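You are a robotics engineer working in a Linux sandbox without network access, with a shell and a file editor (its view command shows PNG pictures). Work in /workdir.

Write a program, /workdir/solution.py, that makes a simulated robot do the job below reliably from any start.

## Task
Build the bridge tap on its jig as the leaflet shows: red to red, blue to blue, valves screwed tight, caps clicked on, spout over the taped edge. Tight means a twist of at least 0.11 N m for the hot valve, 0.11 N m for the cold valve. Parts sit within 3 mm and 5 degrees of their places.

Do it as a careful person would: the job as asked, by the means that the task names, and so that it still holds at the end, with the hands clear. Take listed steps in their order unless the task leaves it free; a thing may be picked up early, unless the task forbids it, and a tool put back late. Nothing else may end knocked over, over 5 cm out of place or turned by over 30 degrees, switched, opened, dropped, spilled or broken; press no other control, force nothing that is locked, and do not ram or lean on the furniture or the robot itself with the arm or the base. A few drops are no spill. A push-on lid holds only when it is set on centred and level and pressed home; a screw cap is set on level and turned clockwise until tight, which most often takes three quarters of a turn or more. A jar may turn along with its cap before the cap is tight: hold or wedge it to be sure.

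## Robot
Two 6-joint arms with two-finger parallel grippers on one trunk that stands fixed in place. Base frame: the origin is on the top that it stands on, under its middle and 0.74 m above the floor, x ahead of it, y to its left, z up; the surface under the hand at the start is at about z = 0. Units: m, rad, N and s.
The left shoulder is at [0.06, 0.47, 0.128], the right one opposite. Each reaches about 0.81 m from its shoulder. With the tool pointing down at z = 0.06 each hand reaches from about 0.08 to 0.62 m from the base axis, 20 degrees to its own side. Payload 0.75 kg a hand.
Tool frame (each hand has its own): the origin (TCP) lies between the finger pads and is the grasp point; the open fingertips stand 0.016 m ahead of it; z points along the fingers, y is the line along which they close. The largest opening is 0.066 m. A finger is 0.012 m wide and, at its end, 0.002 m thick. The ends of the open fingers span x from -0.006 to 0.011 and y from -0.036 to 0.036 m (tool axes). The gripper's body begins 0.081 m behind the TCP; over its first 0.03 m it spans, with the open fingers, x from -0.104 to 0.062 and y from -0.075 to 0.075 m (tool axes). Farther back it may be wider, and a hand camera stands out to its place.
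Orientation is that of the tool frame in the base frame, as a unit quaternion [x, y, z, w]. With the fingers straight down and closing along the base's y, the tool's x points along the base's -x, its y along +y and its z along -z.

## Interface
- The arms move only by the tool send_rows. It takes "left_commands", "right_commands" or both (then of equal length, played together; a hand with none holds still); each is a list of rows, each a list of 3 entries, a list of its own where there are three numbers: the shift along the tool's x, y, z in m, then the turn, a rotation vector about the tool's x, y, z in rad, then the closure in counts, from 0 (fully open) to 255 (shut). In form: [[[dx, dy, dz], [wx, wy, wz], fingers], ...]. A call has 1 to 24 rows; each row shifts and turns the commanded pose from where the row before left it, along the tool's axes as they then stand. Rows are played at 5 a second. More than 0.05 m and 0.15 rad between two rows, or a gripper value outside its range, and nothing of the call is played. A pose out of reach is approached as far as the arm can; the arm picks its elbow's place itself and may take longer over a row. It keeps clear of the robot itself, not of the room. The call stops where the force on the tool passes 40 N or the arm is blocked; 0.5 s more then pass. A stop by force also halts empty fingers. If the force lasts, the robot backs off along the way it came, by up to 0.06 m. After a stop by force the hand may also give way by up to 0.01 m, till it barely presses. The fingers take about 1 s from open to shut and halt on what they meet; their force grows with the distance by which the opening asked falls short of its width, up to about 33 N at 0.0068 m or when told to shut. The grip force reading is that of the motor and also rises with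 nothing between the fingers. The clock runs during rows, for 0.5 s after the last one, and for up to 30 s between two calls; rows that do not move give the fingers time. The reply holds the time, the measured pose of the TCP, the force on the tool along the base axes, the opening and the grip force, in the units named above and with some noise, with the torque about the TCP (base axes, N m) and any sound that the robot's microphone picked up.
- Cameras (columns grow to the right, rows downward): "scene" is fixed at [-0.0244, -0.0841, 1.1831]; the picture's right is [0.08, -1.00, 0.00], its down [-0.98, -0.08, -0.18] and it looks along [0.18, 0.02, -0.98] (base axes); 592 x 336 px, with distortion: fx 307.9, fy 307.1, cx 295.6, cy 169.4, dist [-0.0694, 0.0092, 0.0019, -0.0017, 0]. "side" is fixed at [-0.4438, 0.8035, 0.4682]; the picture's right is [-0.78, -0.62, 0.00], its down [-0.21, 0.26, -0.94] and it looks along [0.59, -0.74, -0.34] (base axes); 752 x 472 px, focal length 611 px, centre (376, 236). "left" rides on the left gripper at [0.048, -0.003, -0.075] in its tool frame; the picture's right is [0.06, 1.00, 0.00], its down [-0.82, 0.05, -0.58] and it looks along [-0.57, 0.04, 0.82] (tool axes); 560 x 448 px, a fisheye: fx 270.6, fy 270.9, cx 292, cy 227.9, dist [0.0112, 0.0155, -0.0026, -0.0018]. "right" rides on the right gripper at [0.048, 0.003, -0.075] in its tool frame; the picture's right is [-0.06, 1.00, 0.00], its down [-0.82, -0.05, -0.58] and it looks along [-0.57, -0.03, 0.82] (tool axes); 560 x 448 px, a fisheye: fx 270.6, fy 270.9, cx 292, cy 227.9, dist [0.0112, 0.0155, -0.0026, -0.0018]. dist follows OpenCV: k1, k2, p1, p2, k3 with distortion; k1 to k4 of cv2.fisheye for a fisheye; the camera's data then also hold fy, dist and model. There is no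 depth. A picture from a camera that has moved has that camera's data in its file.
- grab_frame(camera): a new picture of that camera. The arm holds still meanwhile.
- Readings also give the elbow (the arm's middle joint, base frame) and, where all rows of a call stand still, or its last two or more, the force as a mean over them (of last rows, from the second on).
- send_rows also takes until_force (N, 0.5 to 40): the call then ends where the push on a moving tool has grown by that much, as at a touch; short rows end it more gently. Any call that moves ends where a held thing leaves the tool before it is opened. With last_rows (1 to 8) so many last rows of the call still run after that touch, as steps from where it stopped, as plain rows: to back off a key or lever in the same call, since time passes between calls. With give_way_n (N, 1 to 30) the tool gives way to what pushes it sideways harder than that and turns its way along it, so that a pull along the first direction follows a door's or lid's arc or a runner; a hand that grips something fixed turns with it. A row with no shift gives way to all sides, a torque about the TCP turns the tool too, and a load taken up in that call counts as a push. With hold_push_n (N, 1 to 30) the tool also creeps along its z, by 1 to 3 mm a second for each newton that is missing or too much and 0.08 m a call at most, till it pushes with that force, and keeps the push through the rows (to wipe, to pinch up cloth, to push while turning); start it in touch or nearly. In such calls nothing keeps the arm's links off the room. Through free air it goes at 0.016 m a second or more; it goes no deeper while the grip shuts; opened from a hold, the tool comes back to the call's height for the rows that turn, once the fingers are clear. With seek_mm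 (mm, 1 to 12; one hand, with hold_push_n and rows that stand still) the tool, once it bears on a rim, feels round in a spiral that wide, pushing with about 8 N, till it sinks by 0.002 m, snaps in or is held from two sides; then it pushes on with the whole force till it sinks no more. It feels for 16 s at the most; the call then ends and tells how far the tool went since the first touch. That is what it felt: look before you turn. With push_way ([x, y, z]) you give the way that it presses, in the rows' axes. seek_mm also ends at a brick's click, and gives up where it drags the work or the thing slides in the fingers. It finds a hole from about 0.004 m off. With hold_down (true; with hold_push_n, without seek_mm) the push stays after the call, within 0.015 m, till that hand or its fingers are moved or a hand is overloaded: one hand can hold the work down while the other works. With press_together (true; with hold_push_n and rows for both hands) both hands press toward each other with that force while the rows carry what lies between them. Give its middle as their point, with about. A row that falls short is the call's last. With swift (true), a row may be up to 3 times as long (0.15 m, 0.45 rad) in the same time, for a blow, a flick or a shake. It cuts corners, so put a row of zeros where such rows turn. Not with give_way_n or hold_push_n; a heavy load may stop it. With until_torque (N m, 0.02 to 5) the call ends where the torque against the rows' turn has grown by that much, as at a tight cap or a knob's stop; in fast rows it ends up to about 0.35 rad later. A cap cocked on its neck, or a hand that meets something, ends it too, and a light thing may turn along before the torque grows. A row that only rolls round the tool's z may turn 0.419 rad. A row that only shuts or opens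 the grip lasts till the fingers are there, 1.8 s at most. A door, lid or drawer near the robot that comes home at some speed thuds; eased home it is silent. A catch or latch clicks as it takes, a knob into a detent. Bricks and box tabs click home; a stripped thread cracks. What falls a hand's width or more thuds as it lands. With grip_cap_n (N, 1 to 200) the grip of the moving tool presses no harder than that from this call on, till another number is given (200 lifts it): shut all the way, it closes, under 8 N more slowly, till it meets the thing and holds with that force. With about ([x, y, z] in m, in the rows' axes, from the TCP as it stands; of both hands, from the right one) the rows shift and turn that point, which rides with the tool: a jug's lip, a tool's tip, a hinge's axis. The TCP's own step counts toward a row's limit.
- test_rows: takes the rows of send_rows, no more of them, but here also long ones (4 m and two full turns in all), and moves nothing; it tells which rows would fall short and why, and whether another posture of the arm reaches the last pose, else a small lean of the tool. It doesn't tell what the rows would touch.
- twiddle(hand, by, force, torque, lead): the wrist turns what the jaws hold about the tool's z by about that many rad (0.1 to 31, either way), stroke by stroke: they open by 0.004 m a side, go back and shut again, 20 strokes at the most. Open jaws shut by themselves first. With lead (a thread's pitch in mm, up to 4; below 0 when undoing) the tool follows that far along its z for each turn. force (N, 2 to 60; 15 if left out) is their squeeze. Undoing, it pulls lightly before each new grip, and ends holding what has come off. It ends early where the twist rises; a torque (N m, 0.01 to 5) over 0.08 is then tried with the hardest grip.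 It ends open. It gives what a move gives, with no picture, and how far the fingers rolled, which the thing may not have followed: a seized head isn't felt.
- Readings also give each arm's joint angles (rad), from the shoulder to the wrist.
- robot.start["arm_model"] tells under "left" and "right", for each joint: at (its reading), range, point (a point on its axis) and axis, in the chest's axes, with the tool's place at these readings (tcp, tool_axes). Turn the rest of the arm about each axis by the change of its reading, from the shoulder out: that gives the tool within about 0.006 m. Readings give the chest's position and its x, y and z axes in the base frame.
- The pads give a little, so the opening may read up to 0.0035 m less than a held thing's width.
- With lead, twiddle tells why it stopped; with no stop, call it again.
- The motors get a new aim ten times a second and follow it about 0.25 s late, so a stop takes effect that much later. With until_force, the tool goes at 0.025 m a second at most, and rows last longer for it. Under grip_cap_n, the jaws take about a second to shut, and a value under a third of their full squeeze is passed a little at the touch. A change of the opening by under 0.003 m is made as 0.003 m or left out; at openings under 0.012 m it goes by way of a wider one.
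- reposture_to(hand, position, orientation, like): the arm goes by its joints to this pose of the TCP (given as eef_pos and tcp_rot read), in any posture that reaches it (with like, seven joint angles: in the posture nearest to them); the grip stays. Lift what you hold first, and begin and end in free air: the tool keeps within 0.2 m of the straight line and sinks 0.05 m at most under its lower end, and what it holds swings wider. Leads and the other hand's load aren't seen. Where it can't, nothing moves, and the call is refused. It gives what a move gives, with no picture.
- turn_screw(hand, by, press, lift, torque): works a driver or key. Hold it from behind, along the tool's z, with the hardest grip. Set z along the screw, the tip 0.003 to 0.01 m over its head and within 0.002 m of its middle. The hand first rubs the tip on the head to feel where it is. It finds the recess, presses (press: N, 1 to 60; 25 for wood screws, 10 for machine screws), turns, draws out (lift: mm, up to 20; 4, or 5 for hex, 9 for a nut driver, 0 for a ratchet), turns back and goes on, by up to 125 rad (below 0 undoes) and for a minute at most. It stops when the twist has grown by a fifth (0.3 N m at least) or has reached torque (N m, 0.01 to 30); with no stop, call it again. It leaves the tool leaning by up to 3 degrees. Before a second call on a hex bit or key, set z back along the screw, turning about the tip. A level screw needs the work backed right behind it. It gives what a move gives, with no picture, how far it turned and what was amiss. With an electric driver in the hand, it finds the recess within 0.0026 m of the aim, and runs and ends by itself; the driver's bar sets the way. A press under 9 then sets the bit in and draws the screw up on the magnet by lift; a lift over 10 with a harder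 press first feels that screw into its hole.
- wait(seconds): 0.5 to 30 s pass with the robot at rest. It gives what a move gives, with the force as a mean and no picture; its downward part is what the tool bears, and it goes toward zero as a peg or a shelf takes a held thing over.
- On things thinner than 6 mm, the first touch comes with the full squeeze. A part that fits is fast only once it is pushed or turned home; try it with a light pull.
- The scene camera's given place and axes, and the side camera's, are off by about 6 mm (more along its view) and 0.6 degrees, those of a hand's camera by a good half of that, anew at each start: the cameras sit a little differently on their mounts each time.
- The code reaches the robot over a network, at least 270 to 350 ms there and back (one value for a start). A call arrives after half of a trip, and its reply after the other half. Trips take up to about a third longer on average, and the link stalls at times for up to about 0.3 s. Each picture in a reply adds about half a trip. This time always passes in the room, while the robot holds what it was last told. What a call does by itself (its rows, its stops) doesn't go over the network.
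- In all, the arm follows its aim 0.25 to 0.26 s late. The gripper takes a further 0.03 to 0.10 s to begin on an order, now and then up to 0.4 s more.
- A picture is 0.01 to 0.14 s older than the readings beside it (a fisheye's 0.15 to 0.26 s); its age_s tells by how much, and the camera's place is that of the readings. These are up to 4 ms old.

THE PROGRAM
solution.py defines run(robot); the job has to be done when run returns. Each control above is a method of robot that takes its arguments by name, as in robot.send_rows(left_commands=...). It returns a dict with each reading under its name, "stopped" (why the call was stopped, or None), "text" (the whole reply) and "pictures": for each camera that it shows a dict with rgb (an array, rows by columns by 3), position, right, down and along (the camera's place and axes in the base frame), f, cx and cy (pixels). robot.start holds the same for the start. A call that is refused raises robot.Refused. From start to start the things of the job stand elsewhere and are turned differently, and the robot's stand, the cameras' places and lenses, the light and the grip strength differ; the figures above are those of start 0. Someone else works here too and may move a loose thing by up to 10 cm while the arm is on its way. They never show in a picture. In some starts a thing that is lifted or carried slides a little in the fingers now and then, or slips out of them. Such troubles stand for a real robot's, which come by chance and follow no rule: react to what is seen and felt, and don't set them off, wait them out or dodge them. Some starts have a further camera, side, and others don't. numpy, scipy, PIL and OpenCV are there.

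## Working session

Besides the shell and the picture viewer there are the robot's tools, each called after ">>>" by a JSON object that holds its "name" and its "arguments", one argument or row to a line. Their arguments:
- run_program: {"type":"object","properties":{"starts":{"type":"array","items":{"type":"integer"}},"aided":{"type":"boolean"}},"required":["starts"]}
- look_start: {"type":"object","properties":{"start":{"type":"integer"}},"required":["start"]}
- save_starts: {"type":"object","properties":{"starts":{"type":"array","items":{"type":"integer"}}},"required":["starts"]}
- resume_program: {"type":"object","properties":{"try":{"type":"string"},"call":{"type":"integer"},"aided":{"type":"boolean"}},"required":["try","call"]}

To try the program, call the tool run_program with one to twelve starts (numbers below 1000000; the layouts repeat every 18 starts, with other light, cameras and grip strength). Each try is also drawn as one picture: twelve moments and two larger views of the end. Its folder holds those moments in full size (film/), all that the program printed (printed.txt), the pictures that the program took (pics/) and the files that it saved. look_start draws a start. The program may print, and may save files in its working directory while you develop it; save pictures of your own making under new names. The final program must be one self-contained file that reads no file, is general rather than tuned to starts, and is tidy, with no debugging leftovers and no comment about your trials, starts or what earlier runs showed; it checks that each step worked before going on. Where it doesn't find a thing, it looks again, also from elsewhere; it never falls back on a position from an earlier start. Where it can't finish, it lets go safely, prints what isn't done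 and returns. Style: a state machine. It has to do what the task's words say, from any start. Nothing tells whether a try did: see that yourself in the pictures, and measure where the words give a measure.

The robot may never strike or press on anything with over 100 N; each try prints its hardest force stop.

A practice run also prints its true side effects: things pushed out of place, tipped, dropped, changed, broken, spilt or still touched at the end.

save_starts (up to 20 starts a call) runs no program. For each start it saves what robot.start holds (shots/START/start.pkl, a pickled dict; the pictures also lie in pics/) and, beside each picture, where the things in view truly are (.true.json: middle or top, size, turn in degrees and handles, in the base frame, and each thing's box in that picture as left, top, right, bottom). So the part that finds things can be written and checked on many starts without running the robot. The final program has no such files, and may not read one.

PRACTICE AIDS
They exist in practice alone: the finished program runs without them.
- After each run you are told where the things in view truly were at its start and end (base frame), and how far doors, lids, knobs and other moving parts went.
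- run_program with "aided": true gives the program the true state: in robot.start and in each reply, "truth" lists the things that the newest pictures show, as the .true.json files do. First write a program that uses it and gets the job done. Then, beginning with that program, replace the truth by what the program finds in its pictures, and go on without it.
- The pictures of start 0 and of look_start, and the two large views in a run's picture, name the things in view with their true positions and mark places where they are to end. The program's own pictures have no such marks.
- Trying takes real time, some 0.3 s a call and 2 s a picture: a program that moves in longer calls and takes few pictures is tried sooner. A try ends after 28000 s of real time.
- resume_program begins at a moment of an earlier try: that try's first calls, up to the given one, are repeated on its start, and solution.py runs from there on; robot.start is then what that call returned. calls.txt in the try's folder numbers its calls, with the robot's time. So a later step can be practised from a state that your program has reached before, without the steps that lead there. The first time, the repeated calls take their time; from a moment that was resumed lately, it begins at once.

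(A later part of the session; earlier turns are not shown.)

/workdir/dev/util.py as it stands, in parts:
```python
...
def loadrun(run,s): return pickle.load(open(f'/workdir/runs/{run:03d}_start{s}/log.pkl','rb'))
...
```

>>> {"name": "run_program", "arguments": {
  "starts": [0,1,2,4],
  "aided": true
}}

```text
start 0: the program ran to its end; ended at 1142 s after 407 calls; force stops 0; side effects: none; picture: runs/009_start0/film.png
truly, at the start (base frame, m): tap body middle [0.386, 0.35, 0.061], turned -87.0 degrees; base flange middle [0.139, 0.264, 0.008], turned 154.0 degrees; valve shroud middle [0.065, 0.078, 0.012], turned 46.0 degrees; cross handle middle [0.169, -0.023, 0.008], turned 148.0 degrees; base flange middle [0.144, 0.162, 0.008], turned -130.0 degrees; valve shroud middle [0.416, 0.004, 0.012], turned -153.0 degrees; cross handle middle [0.035, -0.281, 0.008], turned -93.0 degrees; bearing ring middle [0.082, 0.352, 0.005], turned -122.0 degrees; swan-neck spout middle [0.23, -0.311, 0.116], turned -97.0 degrees; hot valve middle [0.408, -0.157, 0.01], turned 30.0 degrees; red index cap middle [0.455, -0.379, 0.007], turned -109.0 degrees; cold valve middle [0.181, 0.065, 0.01], turned -98.0 degrees; blue index cap middle [0.427, 0.063, 0.007], turned -105.0 degrees; parts board middle [0.255, -0.259, 0.025], turned -97.0 degrees; leaflet middle [0.601, 0.118, 0.133], turned -88.0 degrees
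truly, at the end (base frame, m): tap body middle [0.29, 0.05, 0.107], turned -90.0 degrees; base flange middle [0.29, 0.14, 0.038], turned 158.0 degrees; valve shroud middle [0.291, 0.14, 0.157], turned 82.0 degrees; cross handle middle [0.291, 0.14, 0.177], turned -175.0 degrees; base flange middle [0.29, -0.04, 0.038], turned -127.0 degrees; valve shroud middle [0.29, -0.04, 0.155], turned -133.0 degrees; cross handle middle [0.29, -0.04, 0.174], turned 0.0 degrees; bearing ring middle [0.29, 0.05, 0.136], turned 31.0 degrees; swan-neck spout middle [0.234, 0.051, 0.235], turned -92.0 degrees; hot valve middle [0.29, 0.14, 0.161], turned 63.0 degrees; red index cap middle [0.291, 0.14, 0.194], turned -60.0 degrees; cold valve middle [0.29, -0.04, 0.159], turned -30.0 degrees; blue index cap middle [0.292, -0.043, 0.192], turned -130.0 degrees; parts board middle [0.253, -0.26, 0.025], turned -99.0 degrees

start 1: the program ran to its end; ended at 1036 s after 384 calls; force stops 0; side effects: none; picture: runs/009_start1/film.png
truly, at the start (base frame, m): tap body middle [0.278, 0.263, 0.061], turned -105.0 degrees; base flange middle [0.094, 0.309, 0.008], turned -166.0 degrees; valve shroud middle [0.379, -0.091, 0.012], turned -111.0 degrees; cross handle middle [0.023, -0.287, 0.008], turned -113.0 degrees; base flange middle [0.11, 0.228, 0.008], turned 43.0 degrees; valve shroud middle [0.403, 0.275, 0.012], turned -37.0 degrees; cross handle middle [0.169, -0.352, 0.008], turned -167.0 degrees; bearing ring middle [0.015, 0.127, 0.005], turned -149.0 degrees; swan-neck spout middle [0.312, -0.395, 0.116], turned -90.0 degrees; hot valve middle [0.367, -0.17, 0.01], turned -177.0 degrees; red index cap middle [0.134, 0.035, 0.007], turned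 23.0 degrees; cold valve middle [0.423, -0.485, 0.01], turned 175.0 degrees; blue index cap middle [0.139, -0.287, 0.007], turned 44.0 degrees; parts board middle [0.33, -0.34, 0.025], turned -90.0 degrees; mug middle [0.6, -0.65, 0.048], turned -160.0 degrees
truly, at the end (base frame, m): tap body middle [0.24, -0.05, 0.107], turned -90.0 degrees; base flange middle [0.24, 0.04, 0.038], turned -90.0 degrees; valve shroud middle [0.24, -0.14, 0.156], turned -111.0 degrees; cross handle middle [0.24, 0.04, 0.176], turned 0.0 degrees; base flange middle [0.24, -0.14, 0.038], turned -149.0 degrees; valve shroud middle [0.24, 0.039, 0.157], turned -73.0 degrees; cross handle middle [0.24, -0.14, 0.175], turned 62.0 degrees; bearing ring middle [0.24, -0.05, 0.136], turned 173.0 degrees; swan-neck spout middle [0.183, -0.05, 0.235], turned -90.0 degrees; hot valve middle [0.24, 0.04, 0.161], turned 173.0 degrees; red index cap middle [0.24, 0.04, 0.192], turned 166.0 degrees; cold valve middle [0.24, -0.14, 0.16], turned -155.0 degrees; blue index cap middle [0.24, -0.14, 0.191], turned 179.0 degrees; parts board middle [0.33, -0.34, 0.025], turned -90.0 degrees; mug middle [0.6, -0.65, 0.048], turned -160.0 degrees

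start 2: the program ran to its end; ended at 1143 s after 363 calls; force stops 0; side effects: none; picture: runs/009_start2/film.png
truly, at the start (base frame, m): tap body middle [0.299, 0.418, 0.061], turned 7.0 degrees; base flange middle [0.149, 0.098, 0.008], turned 16.0 degrees; valve shroud middle [0.393, 0.205, 0.012], turned -146.0 degrees; cross handle middle [0.328, -0.259, 0.008], turned 163.0 degrees; base flange middle [0.228, 0.306, 0.008], turned 111.0 degrees; valve shroud middle [0.473, 0.037, 0.012], turned -166.0 degrees; cross handle middle [0.181, -0.323, 0.008], turned 11.0 degrees; bearing ring middle [0.053, -0.069, 0.005], turned 114.0 degrees; swan-neck spout middle [0.482, -0.342, 0.116], turned -100.0 degrees; hot valve middle [0.476, -0.048, 0.01], turned -101.0 degrees; red index cap middle [0.238, 0.014, 0.007], turned -167.0 degrees; cold valve middle [0.236, -0.092, 0.01], turned -114.0 degrees; blue index cap middle [0.2, -0.246, 0.007], turned -78.0 degrees; parts board middle [0.51, -0.291, 0.025], turned -100.0 degrees; leaflet middle [0.637, 0.172, 0.133], turned -98.0 degrees
truly, at the end (base frame, m): tap body middle [0.34, 0.0, 0.107], turned -90.0 degrees; base flange middle [0.34, -0.09, 0.038], turned -15.0 degrees; valve shroud middle [0.34, 0.089, 0.156], turned -120.0 degrees; cross handle middle [0.34, 0.089, 0.175], turned -89.0 degrees; base flange middle [0.34, 0.09, 0.038], turned 107.0 degrees; valve shroud middle [0.341, -0.09, 0.154], turned 171.0 degrees; cross handle middle [0.34, -0.09, 0.174], turned -84.0 degrees; bearing ring middle [0.34, 0.0, 0.136], turned 75.0 degrees; swan-neck spout middle [0.284, -0.008, 0.235], turned -83.0 degrees; hot valve middle [0.34, 0.09, 0.16], turned -116.0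 degrees; red index cap middle [0.34, 0.09, 0.192], turned -173.0 degrees; cold valve middle [0.34, -0.09, 0.158], turned -155.0 degrees; blue index cap middle [0.729, -0.125, 0.007], turned 134.0 degrees; parts board middle [0.508, -0.291, 0.025], turned -101.0 degrees

start 4: the program ran to its end; ended at 508 s after 194 calls; force stops 0; side effects: none; picture: runs/009_start4/film.png
truly, at the start (base frame, m): tap body middle [0.305, 0.384, 0.061], turned -97.0 degrees; base flange middle [-0.018, 0.186, 0.008], turned -119.0 degrees; valve shroud middle [0.143, -0.003, 0.012], turned -143.0 degrees; cross handle middle [0.221, -0.193, 0.008], turned 163.0 degrees; base flange middle [0.411, 0.173, 0.008], turned 45.0 degrees; valve shroud middle [0.084, 0.118, 0.012], turned 130.0 degrees; cross handle middle [0.211, -0.318, 0.008], turned -24.0 degrees; bearing ring middle [0.403, 0.271, 0.005], turned 90.0 degrees; swan-neck spout middle [0.382, -0.29, 0.116], turned -94.0 degrees; hot valve middle [0.52, -0.307, 0.01], turned -166.0 degrees; red index cap middle [0.445, 0.024, 0.007], turned -148.0 degrees; cold valve middle [0.403, -0.065, 0.01], turned 111.0 degrees; blue index cap middle [0.046, -0.087, 0.007], turned -146.0 degrees; parts board middle [0.404, -0.236, 0.025], turned -94.0 degrees; leaflet middle [0.583, 0.193, 0.133], turned -90.0 degrees
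truly, at the end (base frame, m): tap body middle [0.29, 0.05, 0.107], turned -90.0 degrees; base flange middle [0.29, 0.14, 0.038], turned -69.0 degrees; valve shroud middle [0.143, -0.003, 0.012], turned -143.0 degrees; cross handle middle [0.221, -0.193, 0.008], turned 163.0 degrees; base flange middle [0.29, -0.04, 0.038], turned -15.0 degrees; valve shroud middle [0.084, 0.118, 0.012], turned 130.0 degrees; cross handle middle [0.211, -0.318, 0.008], turned -24.0 degrees; bearing ring middle [0.403, 0.271, 0.005], turned 90.0 degrees; swan-neck spout middle [0.382, -0.29, 0.116], turned -94.0 degrees; hot valve middle [0.29, 0.14, 0.16], turned -103.0 degrees; red index cap middle [0.445, 0.024, 0.007], turned -148.0 degrees; cold valve middle [0.452, -0.037, 0.01], turned -153.0 degrees; blue index cap middle [0.046, -0.087, 0.007], turned -146.0 degrees; parts board middle [0.404, -0.236, 0.025], turned -94.0 degrees; leaflet middle [0.583, 0.193, 0.133], turned -90.0 degrees
ENDED approach:valve (blue) Trouble('the valve is not where it was')
```

```bash
cd /workdir && cut -c1-330 runs/009_start0/trace.txt | head -150
```

```text
[37 t=86] survey:
jig [291.5  48.1   0. ] [ 11.5  -2.9   5.2 -17.7 -24.1  -6.8   3.2  -1.8   1.5   7.2  -2.1  -5.3  -0.1  -0.5   0.2  -1.5   0.5  -0.2] [  6.7   5.1  -2.5 -44.1  12.3  14.3  -1.3  -0.1  -0.8  -5.    1.9  -0.2   0.3   0.6  -1.2  -1.6  -5.5   0.1]
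[39 t=93] plan:base flange (red)
  left tilt 0 price 0.6 final True
[39 t=93] approach:base flange (red)
  #43 fit base flange 0.80 n=207 sur=0.4 d=[ 2.7 -0.  -0.1] r=[-0.1 -0.   0. ]
[43 t=102] grasp:base flange (red)
  settle 2x [ 1.2  0.  -0.4]
  settle 1x [ 0.3 -1.3 -1. ]
  width 47.5 F [ 0.9 -0.9 -4.2]
[51 t=118] align:base flange (red)
  #52 fit base flange 0.77 n=193 sur=0.3 d=[ 0.4 -0.6  0.4] r=[-0.3 -0.4 -0. ]
  #52 fit assembly 0.89 n=153 sur=0.5 d=[0.1 0.6 0.2] r=[ 0. -0.  0.]
  settle 4x [-2.1 -0.4 -4. ]
[57 t=126] insert:base flange (red)
  #58 send_rows {'hold_push_n': 8, 'seek_mm': 4} stop=None ['the left tool went since the first touch: [-0.0002, 0.0011, -0.0004]'] F=[0.2, -14.7, 9.8] w=0.0475
  foot-seat [-0.7 -0.9 -0.4] lean 2.9
[60 t=152] check:base flange (red)
  TRUTH base flange [290. 140.  38.] [0.03, 0.046] yaw 158.0 tilt 0 seat [292.1 138.1  30. ]
[61 t=152] plan:base flange (blue)
  left tilt 10 price 0.3 final True
[61 t=152] approach:base flange (blue)
  #64 fit base flange 0.88 n=214 sur=0.6 d=[ 2.6 -0.1 -0.3] r=[-0.1 -0.  -0. ]
[64 t=159] grasp:base flange (blue)
  settle 1x [ 0.3  0.1 -0.8]
  settle 1x [-0.4  1.  -1. ]
  width 48.8 F [ 0.5  0.  -3.1]
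[71 t=175] align:base flange (blue)
  #72 fit base flange 0.82 n=205 sur=0.4 d=[ 0.4 -0.6  0.5] r=[-0.4 -0.5 -0.1]
  #72 fit assembly 0.92 n=109 sur=0.7 d=[ 0.2  0.6 -0.3] r=[ 0. -0.  0.]
  settle 4x [-0.7 -1.2  0.2]
[77 t=184] insert:base flange (blue)
  #78 send_rows {'hold_push_n': 8, 'seek_mm': 4} stop=None ['the left tool went since the first touch: [-0.0001, 0.0005, -0.0004]'] F=[-3.1, 5.0, 10.1] w=0.0488
  foot-seat [-0.4 -1.2 -0.1] lean 2.5
[80 t=209] check:base flange (blue)
  TRUTH base flange [290. -40.  38.] [0.03, 0.046] yaw -124.0 tilt 0 seat [290.9 -41.9  30. ]
[81 t=209] plan:tap body
  left tilt 0 price 0.1 final True
[81 t=209] approach:tap body
  #85 fit tap body 0.71 n=395 sur=1.1 d=[ 3.6 -1.9  0.3] r=[-0.2 -0.2 -0.8]
[85 t=218] grasp:tap body
  settle 1x [-0.2  1.2 -1.1]
  settle 1x [ 0.6  1.1 -0.9]
  width 30.4 F [ 0.6 -0.4 -9.6]
[92 t=234] align:tap body
  #93 fit tap body 0.72 n=284 sur=0.5 d=[-0.4 -0.7  0.5] r=[-0.1  0.6  0.1]
  #93 fit assembly 0.77 n=247 sur=0.6 d=[-0.2  0.5 -0.1] r=[ 0. -0. -0.]
  settle 4x [-0.6  0.2  0.1]
[98 t=242] insert:tap body
  #99 send_rows {'hold_push_n': 10, 'seek_mm': 4} stop=None ['the left tool went since the first touch: [0.0004, 0.0, -0.0003]'] F=[-1.0, -4.9, 12.5] w=0.0304
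  foot-seat [ 0.8 -4.   0.1] lean 2.5
[101 t=266] check:tap body
  TRUTH tap body [290.  50. 107.] [0.046, 0.168] yaw -90.0 tilt 0 seat [291.5  48.1  46. ]
[102 t=266] plan:valve (red)
  right tilt 90 price 4.6 final False
[102 t=266] approach:valve (red)
  #107 fit valve 0.72 n=150 sur=0.6 d=[ 0.5 -2.2 -0.7] r=[ 0.4  0.2 -0.6]
[107 t=282] grasp:valve (red)
  settle 2x [-1.2 -2.1 -7.2]
  settle 1x [ 0.2 -0.2 -1. ]
  width 20.8 F [ 0.1  0.4 -2.4]
[114 t=293] set_down:valve (red)
  #117 fit valve 0.74 n=138 sur=1.5 d=[0.7 0.7 0.1] r=[-0.7  1.  -0.6]
  settle 0x [-0.4  0.8 -0.3]
[121 t=310] plan:valve (red)
  right tilt 55 price 1.3 final True
[121 t=310] approach:valve (red)
  #124 fit valve 0.74 n=160 sur=0.3 d=[-1.2 -1.2 -0.1] r=[0.4 0.2 0.1]
[124 t=315] grasp:valve (red)
  settle 1x [-0.6 -1.2 -0.7]
  settle 1x [-0.9 -1.2 -1. ]
  width 20.8 F [-0.8  0.2 -3.7]
[132 t=333] align:valve (red)
  #133 fit valve 0.70 n=148 sur=1.4 d=[-0.6  0.5 -0.4] r=[-0.4  0.5  0.4]
  #133 fit assembly 0.71 n=176 sur=0.8 d=[ 0.1 -0.4  0.3] r=[ 0.1  0.  -0. ]
  settle 4x [-0.3 -1.2 -1.2]
[138 t=341] insert:valve (red)
  #139 send_rows {'hold_push_n': 6, 'seek_mm': 4} stop=None ['the right tool went since the first touch: [-0.0001, -0.0001, -0.0009]'] F=[2.8, 9.9, 7.5] w=0.0208
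  foot-seat [0.7 1.5 4.7] lean 2.2
[141 t=364] screw:valve (red)
  #147 fit assembly 0.71 n=398 sur=1.1 d=[ 0.1  0.2 -0.3] r=[ 0.  -0.2 -0. ]
  settle 4x [ 0.5  1.1 -2.8]
  #153 twiddle {'hand': 'left', 'by': 20, 'force': 15, 'torque': 0.25, 'lead': 1.5} stop=the twist at the wrist rose to the torque asked for ['fingers rolled: 3.107', 'strokes: 4', 'stopped: the twist at the wrist rose to the torque asked for'] F=[-0.2, -1.5, 0.1] w=0.0498
[155 t=442] check:valve (red)
  TRUTH hot valve [290. 140. 161.] [0.13, 0.192] yaw 64.0 tilt 0 seat [292.1 138.1 125. ]
[156 t=442] plan:valve (blue)
  left tilt 55 price 2.2 final True
[156 t=442] approach:valve (blue)
  #160 fit valve 0.67 n=161 sur=0.6 d=[ 2.2 -0.7 -0.7] r=[ 0.1 -0.1  0.1]
[160 t=453] grasp:valve (blue)
  settle 2x [ 1.6 -0.  -2.2]
  settle 3x [ 0.5 -1.4  2.2]
  width 20.8 F [ 0.4 -1.  -2.8]
[171 t=474] align:valve (blue)
  #172 fit valve 0.73 n=139 sur=0.4 d=[-0.3  0.1  1. ] r=[ 0.1  0.1 -0.2]
  #172 fit assembly 0.79 n=226 sur=1.0 d=[-0.6  0.4 -0.5] r=[-0. -0. -0.]
  settle 4x [-0.6  0.6  0. ]
[177 t=483] insert:valve (blue)
  #178 send_rows {'hold_push_n': 6, 'seek_mm': 4} stop=None ['the left tool went since the first touch: [0.0032, -0.0002, -0.0003]'] F=[-7.4, 5.1, 1.9] w=0.0182
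  foot-seat [ 2.6 -1.   6.5] lean 0.9
[180 t=506] screw:valve (blue)
  #186 fit assembly 0.70 n=451 sur=0.6 d=[-0.2  0.2 -0. ] r=[-0.1 -0.  -0. ]
  settle 4x [-0.   1.8  0.3]
  #192 twiddle {'hand': 'right', 'by': 20, 'force': 15, 'torque': 0.25, 'lead': 1.5} stop=None ['fingers rolled: 8.901', 'strokes: 6'] F=[-1.3, -2.4, -0.8] w=0.0657
  #193 twiddle {'hand': 'right', 'by': 20, 'force': 15, 'torque': 0.25, 'lead': 1.5} stop=the grip shut on nothing ['fingers rolled: 0.0', 'strokes: 0', 'stopped: the grip shut on nothing'] F=[0.7, 1.2, 0.7] w=0.0069
[195 t=619] check:valve (blue)
  TRUTH cold valve [290. -40. 159.] [0.128, 0.19] yaw -26.0 tilt 0 seat [290.9 -41.9 125. ]
[196 t=619] plan:valve shroud (red)
  left tilt 10 price 0.4 final True
[196 t=619] approach:valve shroud (red)
  #202 fit valve shroud 0.79 n=52 sur=0.6 d=[ 1.6  0.2 -0.4] r=[-0. -0. -0.]
[202 t=636] grasp:valve shroud (red)
  settle 2x [ 0.6  2.5 -4. ]
  settle 3x [ 1.7  0.3 -1.6]
  width 30.0 F [ 0.   0.4 -2.3]
[212 t=656] align:valve shroud (red)
  #213 fit valve shroud 0.87 n=44 sur=0.9 d=[ 0.5 -0.9 -1.7] r=[-1.5 -1.1 -0.1]
  #213 fit assembly 0.69 n=502 sur=0.9 d=[0.  0.1 0. ] r=[-0.1 -0.1 -0. ]
  settle 4x [-1.5  0.4 -3.1]
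[218 t=664] insert:valve shroud (red)
  #219 send_rows {'hold_push_n': 8, 'seek_mm': 4} stop=None ['the left tool went since the first touch: [-0.0013, -0.0016, -0.0002]'] F=[6.9, 1.3, 12.4] w=0.03
  foot-seat [-2.1 -1.3  6. ] lean 2.5
[221 t=688] check:valve shroud (red)
  TRUTH valve shroud [290. 139. 157.] [0.146, 0.169] yaw 89.0 tilt 0 seat [292.1 138.1 141. ]
[222 t=688] plan:valve shroud (blue)
  right tilt 20 price 0.7 final True
[222 t=688] approach:valve shroud (blue)
  #227 fit valve shroud 0.80 n=53 sur=0.4 d=[ 1.  -2.5 -0. ] r=[-0.  0.  0.]
[227 t=702] grasp:valve shroud (blue)
  settle 2x [ -1.5  -1.2 -11.9]
  settle 2x [1.2 0.4 0.7]
  width 30.0 F [-1.3 -1.1 -3.2]
[236 t=720] align:valve shroud (blue)
  #237 fit valve shroud 0.79 n=50 sur=1.4 d=[-0.4  0.6  1.9] r=[ 0.2 -0.5 -0. ]
  #237 fit assembly 0.64 n=710 sur=0.7 d=[-0.1 -0.2 -0.1] r=[0.  0.1 0. ]
  settle 4x [ 0.3 -1.4  0.5]
[242 t=728] insert:valve shroud (blue)
  #243 send_rows {'hold_push_n': 8, 'seek_mm': 4} stop=None ['the right tool went since the first touch: [-0.0011, -0.0025, -0.0005]'] F=[7.1, 21.1, 14.2] w=0.03
  foot-seat [-1.1 -0.9  1.9] lean 3.2
[245 t=752] check:valve shroud (blue)
  TRUTH valve shroud [290. -41. 155.] [0.143, 0.166] yaw -134.0 tilt 0 seat [290.9 -41.9 141. ]
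[246 t=752] plan:cross handle (red)
  left tilt 0 price 0.2 final True
[246 t=752] approach:cross handle (red)
  #251 fit cross handle 0.66 n=192 sur=0.2 d=[ 1.1 -0.1 -0. ] r=[-0.  -0.  -0.5]
[251 t=768] grasp:cross handle (red)
  settle 2x [-0.7  1.1 -7.5]
  settle 3x [-1.6  1.8 -2.3]
  width 23.1 F [-0.3 -0.8 -2.4]
[261 t=787] align:cross handle (red)
```

View /workdir/runs/009_start0/film.png

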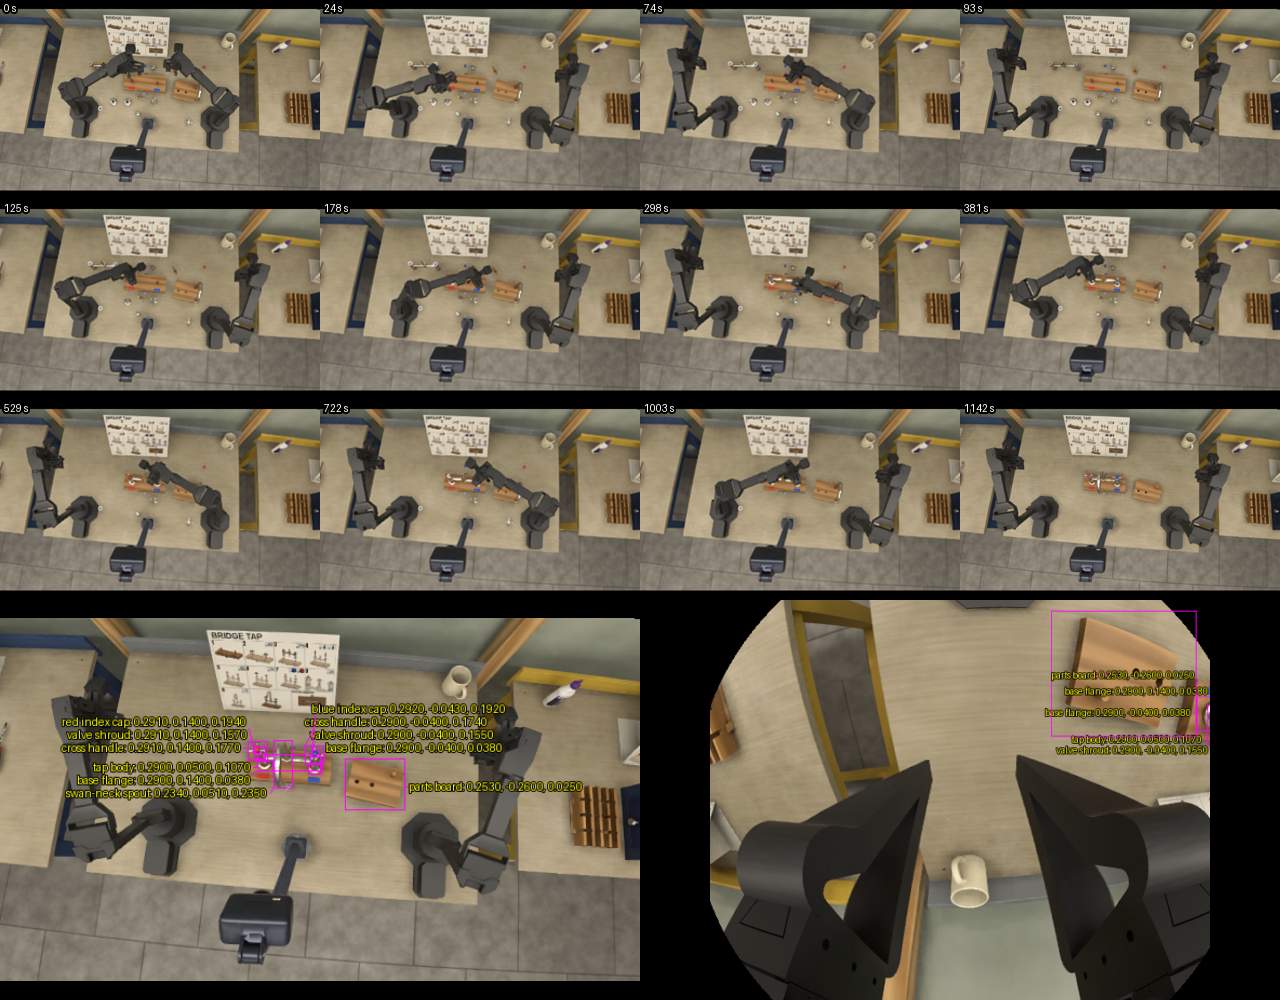

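```bash
cd /workdir && cut -c1-260 runs/009_start0/trace.txt | tail -n +150 | sed "s/the \(left\|right\) tool went since the first touch/went/; s/send_rows //"
```

```text
[261 t=787] align:cross handle (red)
  #262 fit cross handle 0.64 n=155 sur=0.7 d=[-1.1  0.8 -0.3] r=[-0.6  0.1 -0.8]
  #262 fit assembly 0.68 n=446 sur=0.6 d=[-0.2  0.2 -0.1] r=[ 0.1 -0.  -0. ]
  settle 4x [0.6 0.6 1.3]
[267 t=795] insert:cross handle (red)
  #268 {'hold_push_n': 8, 'seek_mm': 4} stop=None ['went: [-0.0009, 0.0003, -0.0001]'] F=[3.8, -1.2, 14.9] w=0.0231
  foot-seat [-1.  -0.6  5.2] lean 1.8
[270 t=818] check:cross handle (red)
  TRUTH cross handle [289. 140. 177.] [0.169, 0.185] yaw -175.0 tilt 0 seat [292.1 138.1 164. ]
[271 t=818] plan:cross handle (blue)
  right tilt 10 price 1.1 final True
[271 t=818] approach:cross handle (blue)
  #276 fit cross handle 0.51 n=199 sur=0.2 d=[-1.2  0.7  0.1] r=[-0. -0. -1.]
[276 t=837] grasp:cross handle (blue)
  settle 1x [-0.  -0.9  0. ]
  settle 1x [-0.4 -0.2  0.8]
  width 22.4 F [-0.1  0.8 -3.8]
[284 t=855] align:cross handle (blue)
  #285 fit cross handle 0.66 n=150 sur=1.5 d=[-0.6  0.7 -0.6] r=[ 1.4 -0.5  0.2]
  #285 fit assembly 0.65 n=659 sur=0.7 d=[-0.4  0.1 -0.1] r=[ 0.  -0.   0.1]
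  settle 4x [-0.1  0.  -3. ]
[290 t=864] insert:cross handle (blue)
  #291 {'hold_push_n': 8, 'seek_mm': 4} stop=stopped in row 3 (right hand): it sank and bears again, or is held from two sides; the commanded pose is now the measured one ['went: [-0.0006, -0.0004, -0.0216]', 'sto
  foot-seat [0.2 0.1 2.5] lean 0.6
[293 t=872] check:cross handle (blue)
  TRUTH cross handle [290. -40. 174.] [0.166, 0.182] yaw 0.0 tilt 0 seat [290.9 -41.9 164. ]
[294 t=872] plan:index cap (red)
  right tilt 0 price 3.2 final False
[294 t=872] approach:index cap (red)
  #297 fit index cap 0.86 n=67 sur=0.4 d=[-1.2 -3.  -0.1] r=[ 0. -0.  0.]
[297 t=880] grasp:index cap (red)
  settle 2x [-1.2 -0.1 -3.8]
  settle 1x [-0.2 -0.  -0.9]
  width 17.8 F [ 0.2  0.1 -3.6]
[304 t=891] set_down:index cap (red)
  #307 fit index cap 0.85 n=53 sur=1.3 d=[-0.5  0.6 -0.4] r=[ 0.5 -0.1  0.1]
  settle 0x [-1.  -1.3 -0.1]
[311 t=909] plan:index cap (red)
  left tilt 0 price 0.2 final True
[311 t=909] approach:index cap (red)
  #317 fit index cap 0.88 n=67 sur=0.2 d=[0.4 0.9 0.1] r=[-0.  -0.   0.1]
[317 t=929] grasp:index cap (red)
  settle 2x [ 0.1  1.4 -7.8]
  settle 2x [-1.4  0.2 -0.1]
  width 17.8 F [-0.3  0.7 -2.4]
[326 t=946] align:index cap (red)
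  #327 fit index cap 0.84 n=47 sur=0.1 d=[ 0.1 -0.1  0.1] r=[-0.3 -0.2  0. ]
  #327 fit assembly 0.53 n=464 sur=0.9 d=[-0.1  0.4 -0. ] r=[-0.   0.1 -0. ]
  settle 4x [-0.9  0.1 -1.6]
[332 t=955] insert:index cap (red)
  #333 {'hold_push_n': 12, 'seek_mm': 4} stop=None ['went: [-0.0014, 0.0011, -0.0004]'] F=[3.2, -3.4, 18.0] w=0.0178
  foot-seat [-1.3 -0.   7.4] lean 2.3
[335 t=977] check:index cap (red)
  TRUTH red index cap [290. 140. 194.] [0.187, 0.2] yaw -60.0 tilt 0 seat [292.1 138.1 180. ]
[336 t=977] plan:index cap (blue)
  left tilt 20 price 0.7 final True
[336 t=977] approach:index cap (blue)
  #339 fit index cap 0.92 n=68 sur=0.3 d=[ 1.2 -1.7  0.1] r=[-0. -0.  0.]
[339 t=983] grasp:index cap (blue)
  settle 2x [-0.3  0.8 -5.3]
  settle 2x [ 0.9 -0.  -0.4]
  width 17.8 F [ 0.7 -0.4 -1.6]
[348 t=1001] align:index cap (blue)
  #349 fit index cap 0.83 n=54 sur=0.7 d=[-0.6  1.   1.1] r=[-0.4 -0.3 -0. ]
  #349 fit assembly 0.58 n=478 sur=1.0 d=[-0.1  0.2  0.6] r=[0.1 0.1 0. ]
  settle 4x [ 1.5 -0.3  1.1]
[354 t=1009] insert:index cap (blue)
  #355 {'hold_push_n': 12, 'seek_mm': 4} stop=stopped in row 3 (left hand): it sank and bears again, or is held from two sides; the commanded pose is now the measured one ['went: [-0.0005, -0.0035, -0.0057]', 'stop
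  foot-seat [ 1.6 -4.7  4.6] lean 2.7
[357 t=1018] check:index cap (blue)
  TRUTH blue index cap [292. -43. 193.] [0.18, 0.205] yaw -131.0 tilt 32 seat [290.9 -41.9 180. ]
[358 t=1018] plan:bearing ring
  left tilt 20f price 3.0 final True
[358 t=1018] approach:bearing ring
  #361 fit bearing ring 0.82 n=76 sur=0.4 d=[ 3.2  0.3 -0. ] r=[-0. -0. -0.]
[361 t=1026] grasp:bearing ring
  settle 2x [ 0.5 -1.4  1.1]
  settle 0x [ 1.1  0.5 -1. ]
  width 29.0 F [-0.5 -0.6 -2.2]
[369 t=1045] align:bearing ring
  #370 fit bearing ring 0.72 n=70 sur=0.6 d=[ 0.4  1.4 -0.4] r=[ 0.3 -0.3 -0.1]
  #370 fit assembly 0.58 n=916 sur=1.4 d=[0.  0.1 0.8] r=[ 0.1 -0.1 -0. ]
  settle 4x [-0.4  0.1  0.4]
[375 t=1053] insert:bearing ring
  #376 {'hold_push_n': 8, 'seek_mm': 4} stop=stopped in row 3 (left hand): it sank and bears again, or is held from two sides; the commanded pose is now the measured one ['went: [-0.0009, -0.0009, -0.0024]', 'stopp
  foot-seat [-0.7 -1.  32.2] lean 1.0
[378 t=1066] check:bearing ring
  TRUTH bearing ring [290.  49. 166.] [0.156, 0.177] yaw 30.0 tilt 16 seat [291.5  48.1 131. ]
[379 t=1066] plan:spout
  right tilt 55 price 1.6 final True
[379 t=1066] approach:spout
  #384 fit spout 0.65 n=170 sur=0.5 d=[-0.3 -2.   0.5] r=[ 0.4 -0.2 -1.5]
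[384 t=1080] grasp:spout
  settle 2x [-0.9 -0.2 -1.6]
  settle 3x [-0.3 -0.6 -1.9]
  width 20.5 F [-0.5  0.2 -5.9]
[395 t=1102] align:spout
  #396 fit spout 0.65 n=136 sur=1.3 d=[ 0.  -1.7  0.2] r=[-0.6  0.  -0.2]
  #396 fit assembly 0.47 n=464 sur=0.8 d=[ 0.3 -0.6  0.2] r=[ 0.1 -0.   0. ]
  settle 4x [-0.6 -0.7 -3.1]
[401 t=1110] insert:spout
  #402 {'hold_push_n': 25, 'seek_mm': 4} stop=None ['went: [-0.0005, -0.0002, 0.0]'] F=[-4.4, -2.0, 7.8] w=0.0201
  foot-seat [ 2.1 -3.6 -0.5] lean 3.5
[404 t=1133] check:spout
  TRUTH swan-neck spout [234.  51. 235.] [0.136, 0.333] yaw -92.0 tilt 2 seat [291.5  48.1 140. ]
```

```bash
cd /workdir && for s in 1 2 4; do echo == $s; grep -E "TRUTH|twiddle|seek|foot-seat|tilt [0-9f]* price" runs/009_start$s/trace.txt | sed "s/the \(left\|right\) tool went since the first touch/went/; s/send_rows //; s/'hand': //; s/'by': 20, 'force': 15, 'torque': 0.25, 'lead': 1.5//; s/'hold_push_n': //; s/'seek_mm': 4//; s/the twist at the wrist rose to the torque asked for/ROSE/g; s/stop=None//" | cut -c1-170; done; cat runs/009_start0/printed.txt | head; ls runs/009_start0 runs/009_start0/film
```

```text
== 1
  left tilt 20f price 1.4 final True
  #60 {8, } stop=stopped in row 3 (left hand): it sank and bears again, or is held from two sides; the commanded pose is now the measured one ['went: [-0.0001, 0.0005, -0
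  foot-seat [ 0.5  0.2 -0.9] lean 0.3
  TRUTH base flange [240.  39.  38.] [0.03, 0.046] yaw -92.0 tilt 0 seat [239.   37.1  30. ]
  left tilt 20f price 1.9 final True
  #81 {8, } stop=stopped in row 3 (left hand): it sank and bears again, or is held from two sides; the commanded pose is now the measured one ['went: [0.0001, -0.0007, -0
  foot-seat [ 1.4 -0.6 -0.3] lean 1.1
  TRUTH base flange [ 240. -140.   38.] [0.03, 0.046] yaw -150.0 tilt 0 seat [ 238.2 -142.9   30. ]
  left tilt 10 price 0.5 final True
  #104 {10, } stop=stopped in row 3 (left hand): it sank and bears again, or is held from two sides; the commanded pose is now the measured one ['went: [0.0004, 0.0001, -
  foot-seat [ 0.6  0.3 -0.2] lean 0.6
  TRUTH tap body [240. -50. 107.] [0.046, 0.168] yaw -90.0 tilt 0 seat [238.6 -52.9  46. ]
  right tilt 65f price 2.1 final True
  #128 {6, }  ['went: [-0.0022, 0.0005, -0.0006]'] F=[-0.8, -1.9, 0.7] w=0.0206
  foot-seat [-3.9  1.2  5. ] lean 0.8
  #141 twiddle {'left', } stop=ROSE ['fingers rolled: 3.107', 'strokes: 4', 'stopped: ROSE'] F=[0.1, 0.3, -0.5] w=0.0658
  TRUTH hot valve [240.  40. 161.] [0.13, 0.192] yaw 173.0 tilt 0 seat [239.   37.1 125. ]
  right tilt 90f price 4.7 final False
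  right tilt 45 price 0.9 final True
  #181 {6, } stop=stopped in row 3 (right hand): it sank and bears again, or is held from two sides; the commanded pose is now the measured one ['went: [-0.0006, -0.0002,
  foot-seat [0.8 0.8 6.2] lean 1.1
  #193 twiddle {'right', } stop=ROSE ['fingers rolled: 5.917', 'strokes: 5', 'stopped: ROSE'] F=[0.7, -0.9, -0.9] w=0.0337
  TRUTH cold valve [ 240. -140.  160.] [0.129, 0.191] yaw -150.0 tilt 0 seat [ 238.2 -142.9  125. ]
  left tilt 0 price 0.2 final True
  #218 {8, } stop=stopped in row 3 (left hand): it sank and bears again, or is held from two sides; the commanded pose is now the measured one ['went: [-0.0012, 0.0074, -
  foot-seat [-1.5  3.5 18.5] lean 1.9
  TRUTH valve shroud [240.  40. 157.] [0.145, 0.168] yaw -73.0 tilt 0 seat [239.   37.1 141. ]
  right tilt 0 price 0.1 final True
  #242 {8, }  ['went: [-0.0001, 0.0002, -0.0026]'] F=[-5.4, -3.7, 8.8] w=0.03
  foot-seat [-0.2  2.4  1.4] lean 1.5
  TRUTH valve shroud [ 241. -139.  156.] [0.144, 0.167] yaw -105.0 tilt 0 seat [ 238.2 -142.9  141. ]
  right tilt 10f price 1.4 final True
  #263 {8, } stop=stopped in row 3 (right hand): it sank and bears again, or is held from two sides; the commanded pose is now the measured one ['went: [0.0003, -0.0012, 
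  foot-seat [-1.6 -0.7  5.3] lean 0.9
  TRUTH cross handle [240.  41. 176.] [0.168, 0.184] yaw 0.0 tilt 0 seat [239.   37.1 164. ]
  right tilt 30f price 2.4 final True
  #286 {8, }  ['went: [-0.0006, -0.0031, -0.0002]'] F=[2.2, 17.0, 13.5] w=0.02
  foot-seat [-0.8 -2.4  3.6] lean 2.9
  TRUTH cross handle [ 239. -140.  175.] [0.167, 0.183] yaw 62.0 tilt 0 seat [ 238.2 -142.9  164. ]
  left tilt 0 price 0.5 final True
  #311 {12, } stop=stopped in row 3 (left hand): it sank and bears again, or is held from two sides; the commanded pose is now the measured one ['went: [-0.0003, 0.0006, 
  foot-seat [-0.9  1.3  5.4] lean 1.1
  TRUTH red index cap [240.  40. 192.] [0.185, 0.199] yaw 166.0 tilt 0 seat [239.   37.1 180. ]
  right tilt 10 price 0.9 final True
  #336 {12, } stop=stopped in row 3 (right hand): it sank and bears again, or is held from two sides; the commanded pose is now the measured one ['went: [-0.0005, -0.0003
  foot-seat [-0.8 -0.1  4.6] lean 1.3
  TRUTH blue index cap [ 240. -140.  191.] [0.184, 0.198] yaw 179.0 tilt 0 seat [ 238.2 -142.9  180. ]
  right tilt 10 price 0.6 final True
  #356 {8, }  ['went: [-0.0001, -0.0012, -0.0001]'] F=[-1.0, 15.5, 3.3] w=0.0292
  foot-seat [-0.4  0.4  0.6] lean 2.8
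  TRUTH bearing ring [240. -50. 136.] [0.131, 0.14] yaw 174.0 tilt 0 seat [238.6 -52.9 131. ]
  right tilt 55 price 1.6 final True
  #379 {25, }  ['went: [0.0009, 0.0006, -0.0004]'] F=[0.6, -4.2, 11.6] w=0.0202
  foot-seat [ 2.5 -3.5  0.7] lean 1.9
  TRUTH swan-neck spout [183. -50. 235.] [0.136, 0.333] yaw -90.0 tilt 2 seat [238.6 -52.9 140. ]
== 2
  left tilt 0 price 0.4 final True
  #57 {8, } stop=stopped in row 3 (left hand): it sank and bears again, or is held from two sides; the commanded pose is now the measured one ['went: [0.0015, -0.0007, -0
  foot-seat [ 2.5 -1.8 42.3] lean 0.7
  TRUTH base flange [343.  87.  82.] [0.059, 0.105] yaw 100.0 tilt 28 seat [349.4  91.9  30. ]
  right tilt 10 price 0.2 final True
  #79 {8, }  ['went: [0.0004, 0.0005, -0.0014]'] F=[9.4, 6.4, 0.9] w=0.049
  foot-seat [ 0.7  1.4 -0.8] lean 2.6
  TRUTH base flange [340. -90.  38.] [0.03, 0.046] yaw -15.0 tilt 0 seat [350.3 -88.1  30. ]
  left tilt 10 price 0.8 final True
  #103 {10, } stop=stopped in row 3 (left hand): it sank and bears again, or is held from two sides; the commanded pose is now the measured one ['went: [0.0011, 0.0024, -
  foot-seat [ 0.8  3.2 -0. ] lean 1.4
  TRUTH tap body [340.   0. 107.] [0.046, 0.168] yaw -90.0 tilt 0 seat [349.9   1.9  46. ]
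  right tilt 55 price 1.2 final True
  #129 {6, }  ['went: [0.0001, 0.0011, -0.0008]'] F=[-1.6, -10.7, 4.5] w=0.0207
  foot-seat [1.3 2.4 6.7] lean 2.1
  #143 twiddle {'left', }  ['fingers rolled: 8.919', 'strokes: 6'] F=[3.2, -5.2, 1.5] w=0.066
  #144 twiddle {'left', } stop=ROSE ['fingers rolled: 3.595', 'strokes: 4', 'stopped: ROSE'] F=[1.2, -2.1, 0.7] w=0.0658
  TRUTH hot valve [340.  90. 160.] [0.129, 0.191] yaw -114.0 tilt 0 seat [349.4  91.9 125. ]
  right tilt 65f price 2.3 final True
  #170 {6, }  ['went: [-0.0006, -0.0007, -0.0004]'] F=[3.2, 13.9, 5.3] w=0.0206
  foot-seat [-0.5 -1.1  5.7] lean 1.7
  #182 twiddle {'right', } stop=ROSE ['fingers rolled: 12.531', 'strokes: 7', 'stopped: ROSE'] F=[0.9, 1.4, -0.2] w=0.0658
  TRUTH cold valve [340. -90. 158.] [0.127, 0.189] yaw -165.0 tilt 0 seat [350.3 -88.1 125. ]
  left tilt 10 price 0.3 final True
  #202 {8, }  ['went: [-0.0004, -0.0013, -0.0001]'] F=[7.2, 2.4, 14.8] w=0.0301
  foot-seat [-0.4 -0.4  3.6] lean 2.1
  TRUTH valve shroud [340.  90. 156.] [0.144, 0.167] yaw -120.0 tilt 0 seat [349.4  91.9 141. ]
  right tilt 30 price 2.3 final True
  #225 {8, }  ['went: [0.0025, 0.0001, -0.0008]'] F=[-1.2, -2.5, 8.6] w=0.0307
  foot-seat [1.5 1.1 1.9] lean 2.2
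  TRUTH valve shroud [340. -90. 154.] [0.143, 0.166] yaw 165.0 tilt 0 seat [350.3 -88.1 141. ]
  right tilt 30f price 3.2 final True
  #247 {8, } stop=stopped in row 3 (right hand): it sank and bears again, or is held from two sides; the commanded pose is now the measured one ['went: [-0.0009, -0.0012,
  foot-seat [-1.   0.1  3.4] lean 1.8
  TRUTH cross handle [340.  90. 175.] [0.167, 0.183] yaw -90.0 tilt 0 seat [349.4  91.9 164. ]
  right tilt 10f price 1.3 final True
  #267 {8, } stop=stopped in row 3 (right hand): it sank and bears again, or is held from two sides; the commanded pose is now the measured one ['went: [-0.0002, -0.0008,
  foot-seat [-0.2 -0.1  2. ] lean 1.8
  TRUTH cross handle [340. -90. 174.] [0.166, 0.182] yaw -90.0 tilt 0 seat [350.3 -88.1 164. ]
  left tilt 10 price 0.3 final True
  #287 {12, } stop=stopped in row 3 (left hand): it sank and bears again, or is held from two sides; the commanded pose is now the measured one ['went: [-0.0005, 0.0014, 
  foot-seat [-0.2  0.4  5.3] lean 2.8
  TRUTH red index cap [340.  90. 192.] [0.185, 0.199] yaw -179.0 tilt 0 seat [349.4  91.9 180. ]
  right tilt 0 price 0.5 final True
  #310 {12, }  ['went: [0.0008, -0.0026, -0.0041]'] F=[1.1, 17.3, 14.1] w=0.0178
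  foot-seat [ 0.4 -2.3  4.8] lean 2.5
  TRUTH red index cap [340.  90. 192.] [0.185, 0.199] yaw -174.0 tilt 0 seat [350.3 -88.1 180. ]
  right tilt 10 price 1.2 final True
  #334 {8, } stop=stopped in row 3 (right hand): it sank and bears again, or is held from two sides; the commanded pose is now the measured one ['went: [-0.0017, 0.0001, 
  foot-seat [-1.   0.2  1.6] lean 1.0
  TRUTH bearing ring [340.  -1. 136.] [0.131, 0.14] yaw 75.0 tilt 0 seat [349.9   1.9 131. ]
  right tilt 55 price 1.7 final True
  #358 {25, }  ['went: [0.0008, 0.0003, 0.0001]'] F=[-5.9, -5.5, 8.7] w=0.0203
  foot-seat [ 1.2 -2.7  1.5] lean 1.7
  TRUTH swan-neck spout [284.  -8. 235.] [0.137, 0.333] yaw -83.0 tilt 2 seat [349.9   1.9 140. ]
== 4
  left tilt 0 price 0.1 final True
  #61 {8, } stop=stopped in row 3 (left hand): it sank and bears again, or is held from two sides; the commanded pose is now the measured one ['went: [-0.0005, 0.0004, -0
  foot-seat [-0.1 -0.7 41.7] lean 0.9
  TRUTH base flange [291. 138.  82.] [0.065, 0.099] yaw -76.0 tilt 17 seat [296.3 138.   30. ]
  left tilt 10 price 0.3 final True
  #82 {8, } stop=stopped in row 3 (left hand): it sank and bears again, or is held from two sides; the commanded pose is now the measured one ['went: [-0.0014, 0.0009, -0
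  foot-seat [-1.2  0.6 -0.5] lean 0.3
  TRUTH base flange [290. -40.  38.] [0.03, 0.046] yaw -15.0 tilt 0 seat [295.7 -42.   30. ]
  left tilt 0 price 0.2 final True
  #105 {10, }  ['went: [-0.0022, 0.0006, -0.0006]'] F=[-0.8, 8.8, 2.6] w=0.0304
  foot-seat [ 0.7 -1.3 -0.1] lean 2.4
  TRUTH tap body [290.  50. 107.] [0.046, 0.168] yaw -90.0 tilt 0 seat [296.  48.  46.]
  right tilt 90f price 4.4 final False
  right tilt 45 price 0.8 final True
  #149 {6, }  ['went: [-0.001, 0.0012, -0.003]'] F=[6.7, 14.8, 10.0] w=0.0205
  foot-seat [-0.4  3.8  3.6] lean 3.7
  #163 twiddle {'left', } stop=the grip shut on nothing ['fingers rolled: 5.76', 'strokes: 3', 'stopped: the grip shut on nothing'] F=[-3.3, -1.4, -1.3] w=0.0236
  TRUTH hot valve [290. 140. 160.] [0.129, 0.191] yaw -103.0 tilt 0 seat [296.3 138.  125. ]
  right tilt 90 price 5.1 final False
  left tilt 55f price 1.4 final True
runs/009_start0:
calls.txt
film
film.png
log.pkl
pics
printed.txt
solution.py
trace.txt

runs/009_start0/film:
00_0s.png
01_24s.png
02_74s.png
03_93s.png
04_125s.png
05_178s.png
06_298s.png
07_381s.png
08_529s.png
09_722s.png
10_1003s.png
11_1142s.png
```

```bash
cd /workdir/dev && cat > t10.py <<'E'
from lib import *
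for s in (0,1,2,4):
    L=loadrun(9,s)['log']
    for i,e in enumerate(L):
        if e['kind']=='twiddle':
            h=e['kw']['hand']
            for x in (L[i-1],e):
                r=x['r'];R=Rotation.from_quat(r[h+'_tcp_rot']).as_matrix()
                print(s,x['n'],x['kind'],'t',r['time'],np.array(r[h+'_eef_pos'])*1e3,'z',R[:,2],'j',np.array(r[h+'_joint angles'])[[3,5,6]],r[h+'_wrist_torque'],r[h+'_grip_width'],r.get('fingers rolled'))
e=[e for e in loadrun(9,0)['log'] if e['kind']=='twiddle'][1];print(e['r']['text'])
E
python3 t10.py; sed -n 150,156p ../runs/009_start0/calls.txt | cut -c1-200
```

```text
0 152 send_rows t 389.6 [291.4 143.3 160.9] z [-0.034  0.013 -0.999] j [1.569 1.426 0.003] [0.08, 0.02, 0.0] 0.0363 None
0 153 twiddle t 438.6 [291.4 146.6 147. ] z [-0.026  0.    -1.   ] j [1.63  1.36  2.251] [0.05, 0.01, -0.02] 0.0498 3.107
0 191 send_rows t 532.3 [286.6 -36.2 168. ] z [-0.036  0.041 -0.998] j [ 1.126  1.541 -0.016] [-0.12, 0.03, -0.02] 0.0356 None
0 192 twiddle t 611.2 [287.3 -41.  178.9] z [-0.02   0.042 -0.999] j [1.127 1.553 2.609] [-0.08, 0.02, 0.01] 0.0657 8.901
0 192 twiddle t 611.2 [287.3 -41.  178.9] z [-0.02   0.042 -0.999] j [1.127 1.553 2.609] [-0.08, 0.02, 0.01] 0.0657 8.901
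0 193 twiddle t 615.1 [287.3 -40.4 181.1] z [-0.02   0.045 -0.999] j [1.121 1.557 2.611] [0.02, 0.16, 0.02] 0.0069 0.0
1 140 send_rows t 324.2 [243.   37.  162.1] z [ 0.033  0.018 -0.999] j [ 1.234  1.513 -0.044] [0.02, 0.05, -0.02] 0.0364 None
1 141 twiddle t 405.5 [248.7  43.9 119.7] z [ 0.054  0.014 -0.998] j [1.384 1.353 1.712] [-0.03, 0.0, 0.01] 0.0658 3.107
1 192 send_rows t 517.6 [ 237.6 -136.6  167.7] z [-0.027  0.031 -0.999] j [1.688 1.372 0.   ] [-0.02, 0.01, 0.02] 0.0358 None
1 193 twiddle t 562.1 [ 235.9 -137.3  156.9] z [-0.009  0.034 -0.999] j [ 1.731  1.321 -1.777] [0.1, -0.03, -0.01] 0.0337 5.917
2 142 send_rows t 360.3 [340.6  95.1 164.3] z [-0.063  0.004 -0.998] j [ 1.196  1.569 -0.007] [0.14, 0.02, 0.0] 0.0355 None
2 143 twiddle t 435.5 [345.9  97.5 150.8] z [-0.059  0.013 -0.998] j [ 1.222  1.532 -2.606] [0.09, 0.08, -0.02] 0.066 8.919
2 143 twiddle t 435.5 [345.9  97.5 150.8] z [-0.059  0.013 -0.998] j [ 1.222  1.532 -2.606] [0.09, 0.08, -0.02] 0.066 8.919
2 144 twiddle t 507.4 [340.9  95.6 134.4] z [-0.038  0.004 -0.999] j [ 1.299  1.45  -0.061] [0.05, 0.06, -0.05] 0.0658 3.595
2 181 send_rows t 597.0 [ 346.  -100.   163.2] z [-0.044 -0.037 -0.998] j [ 1.185  1.585 -0.017] [-0.05, 0.08, -0.01] 0.0355 None
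2 182 twiddle t 696.5 [ 342.8 -118.5  116.9] z [-0.06  -0.053 -0.997] j [ 1.375  1.438 -0.766] [-0.05, 0.04, 0.02] 0.0658 12.531
4 162 send_rows t 385.3 [294.2 143.4 159.2] z [-0.02   0.037 -0.999] j [1.557 1.438 0.016] [-0.01, -0.01, 0.0] 0.0365 None
4 163 twiddle t 434.9 [288.6 141.4 156.5] z [-0.025  0.022 -0.999] j [1.581 1.412 2.059] [0.0, 0.15, 0.02] 0.0236 5.76
time: 611.2
left_eef_pos: [0.2755, 0.5214, 0.2987]
left_tcp_rot: [-0.005, 1.0, -0.024, -0.009]
left_contact_force: [0.0, -0.3, 0.1]
left_mean force: [0.22, -0.04, -0.01]
left_wrist_torque: [-0.01, 0.0, 0.0]
left_grip_width: 0.036
left_gripper_force: 0.1
left_joint angles: [-0.272, -0.408, 0.0, 1.74, 0.042, 1.84, -0.251]
left_elbow: [-0.0021, 0.453, 0.4271]
right_eef_pos: [0.2873, -0.041, 0.1789]
right_tcp_rot: [0.697, 0.717, 0.008, -0.022]
right_contact_force: [-1.3, -2.4, -0.8]
right_mean force: [-1.51, -2.23, -1.82]
right_wrist_torque: [-0.08, 0.02, 0.01]
right_grip_width: 0.0657
right_gripper_force: 0.0
right_joint angles: [1.068, 0.433, 0.0, 1.127, 0.038, 1.553, 2.609]
right_elbow: [0.147, -0.3123, 0.3751]
chest position: [-0.0, -0.0, 0.1281]
chest axes: [[1.0, 0.0, 0.0], [0.0, 1.0, 0.0], [0.0, 0.0, 1.0]]
fingers rolled: 8.901
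strokes: 6
150 386.8 s send_rows
151 388.1 s send_rows
152 389.6 s send_rows
153 438.6 s twiddle
154 439.8 s send_rows
155 441.9 s send_rows
156 442.2 s grab_frame
```

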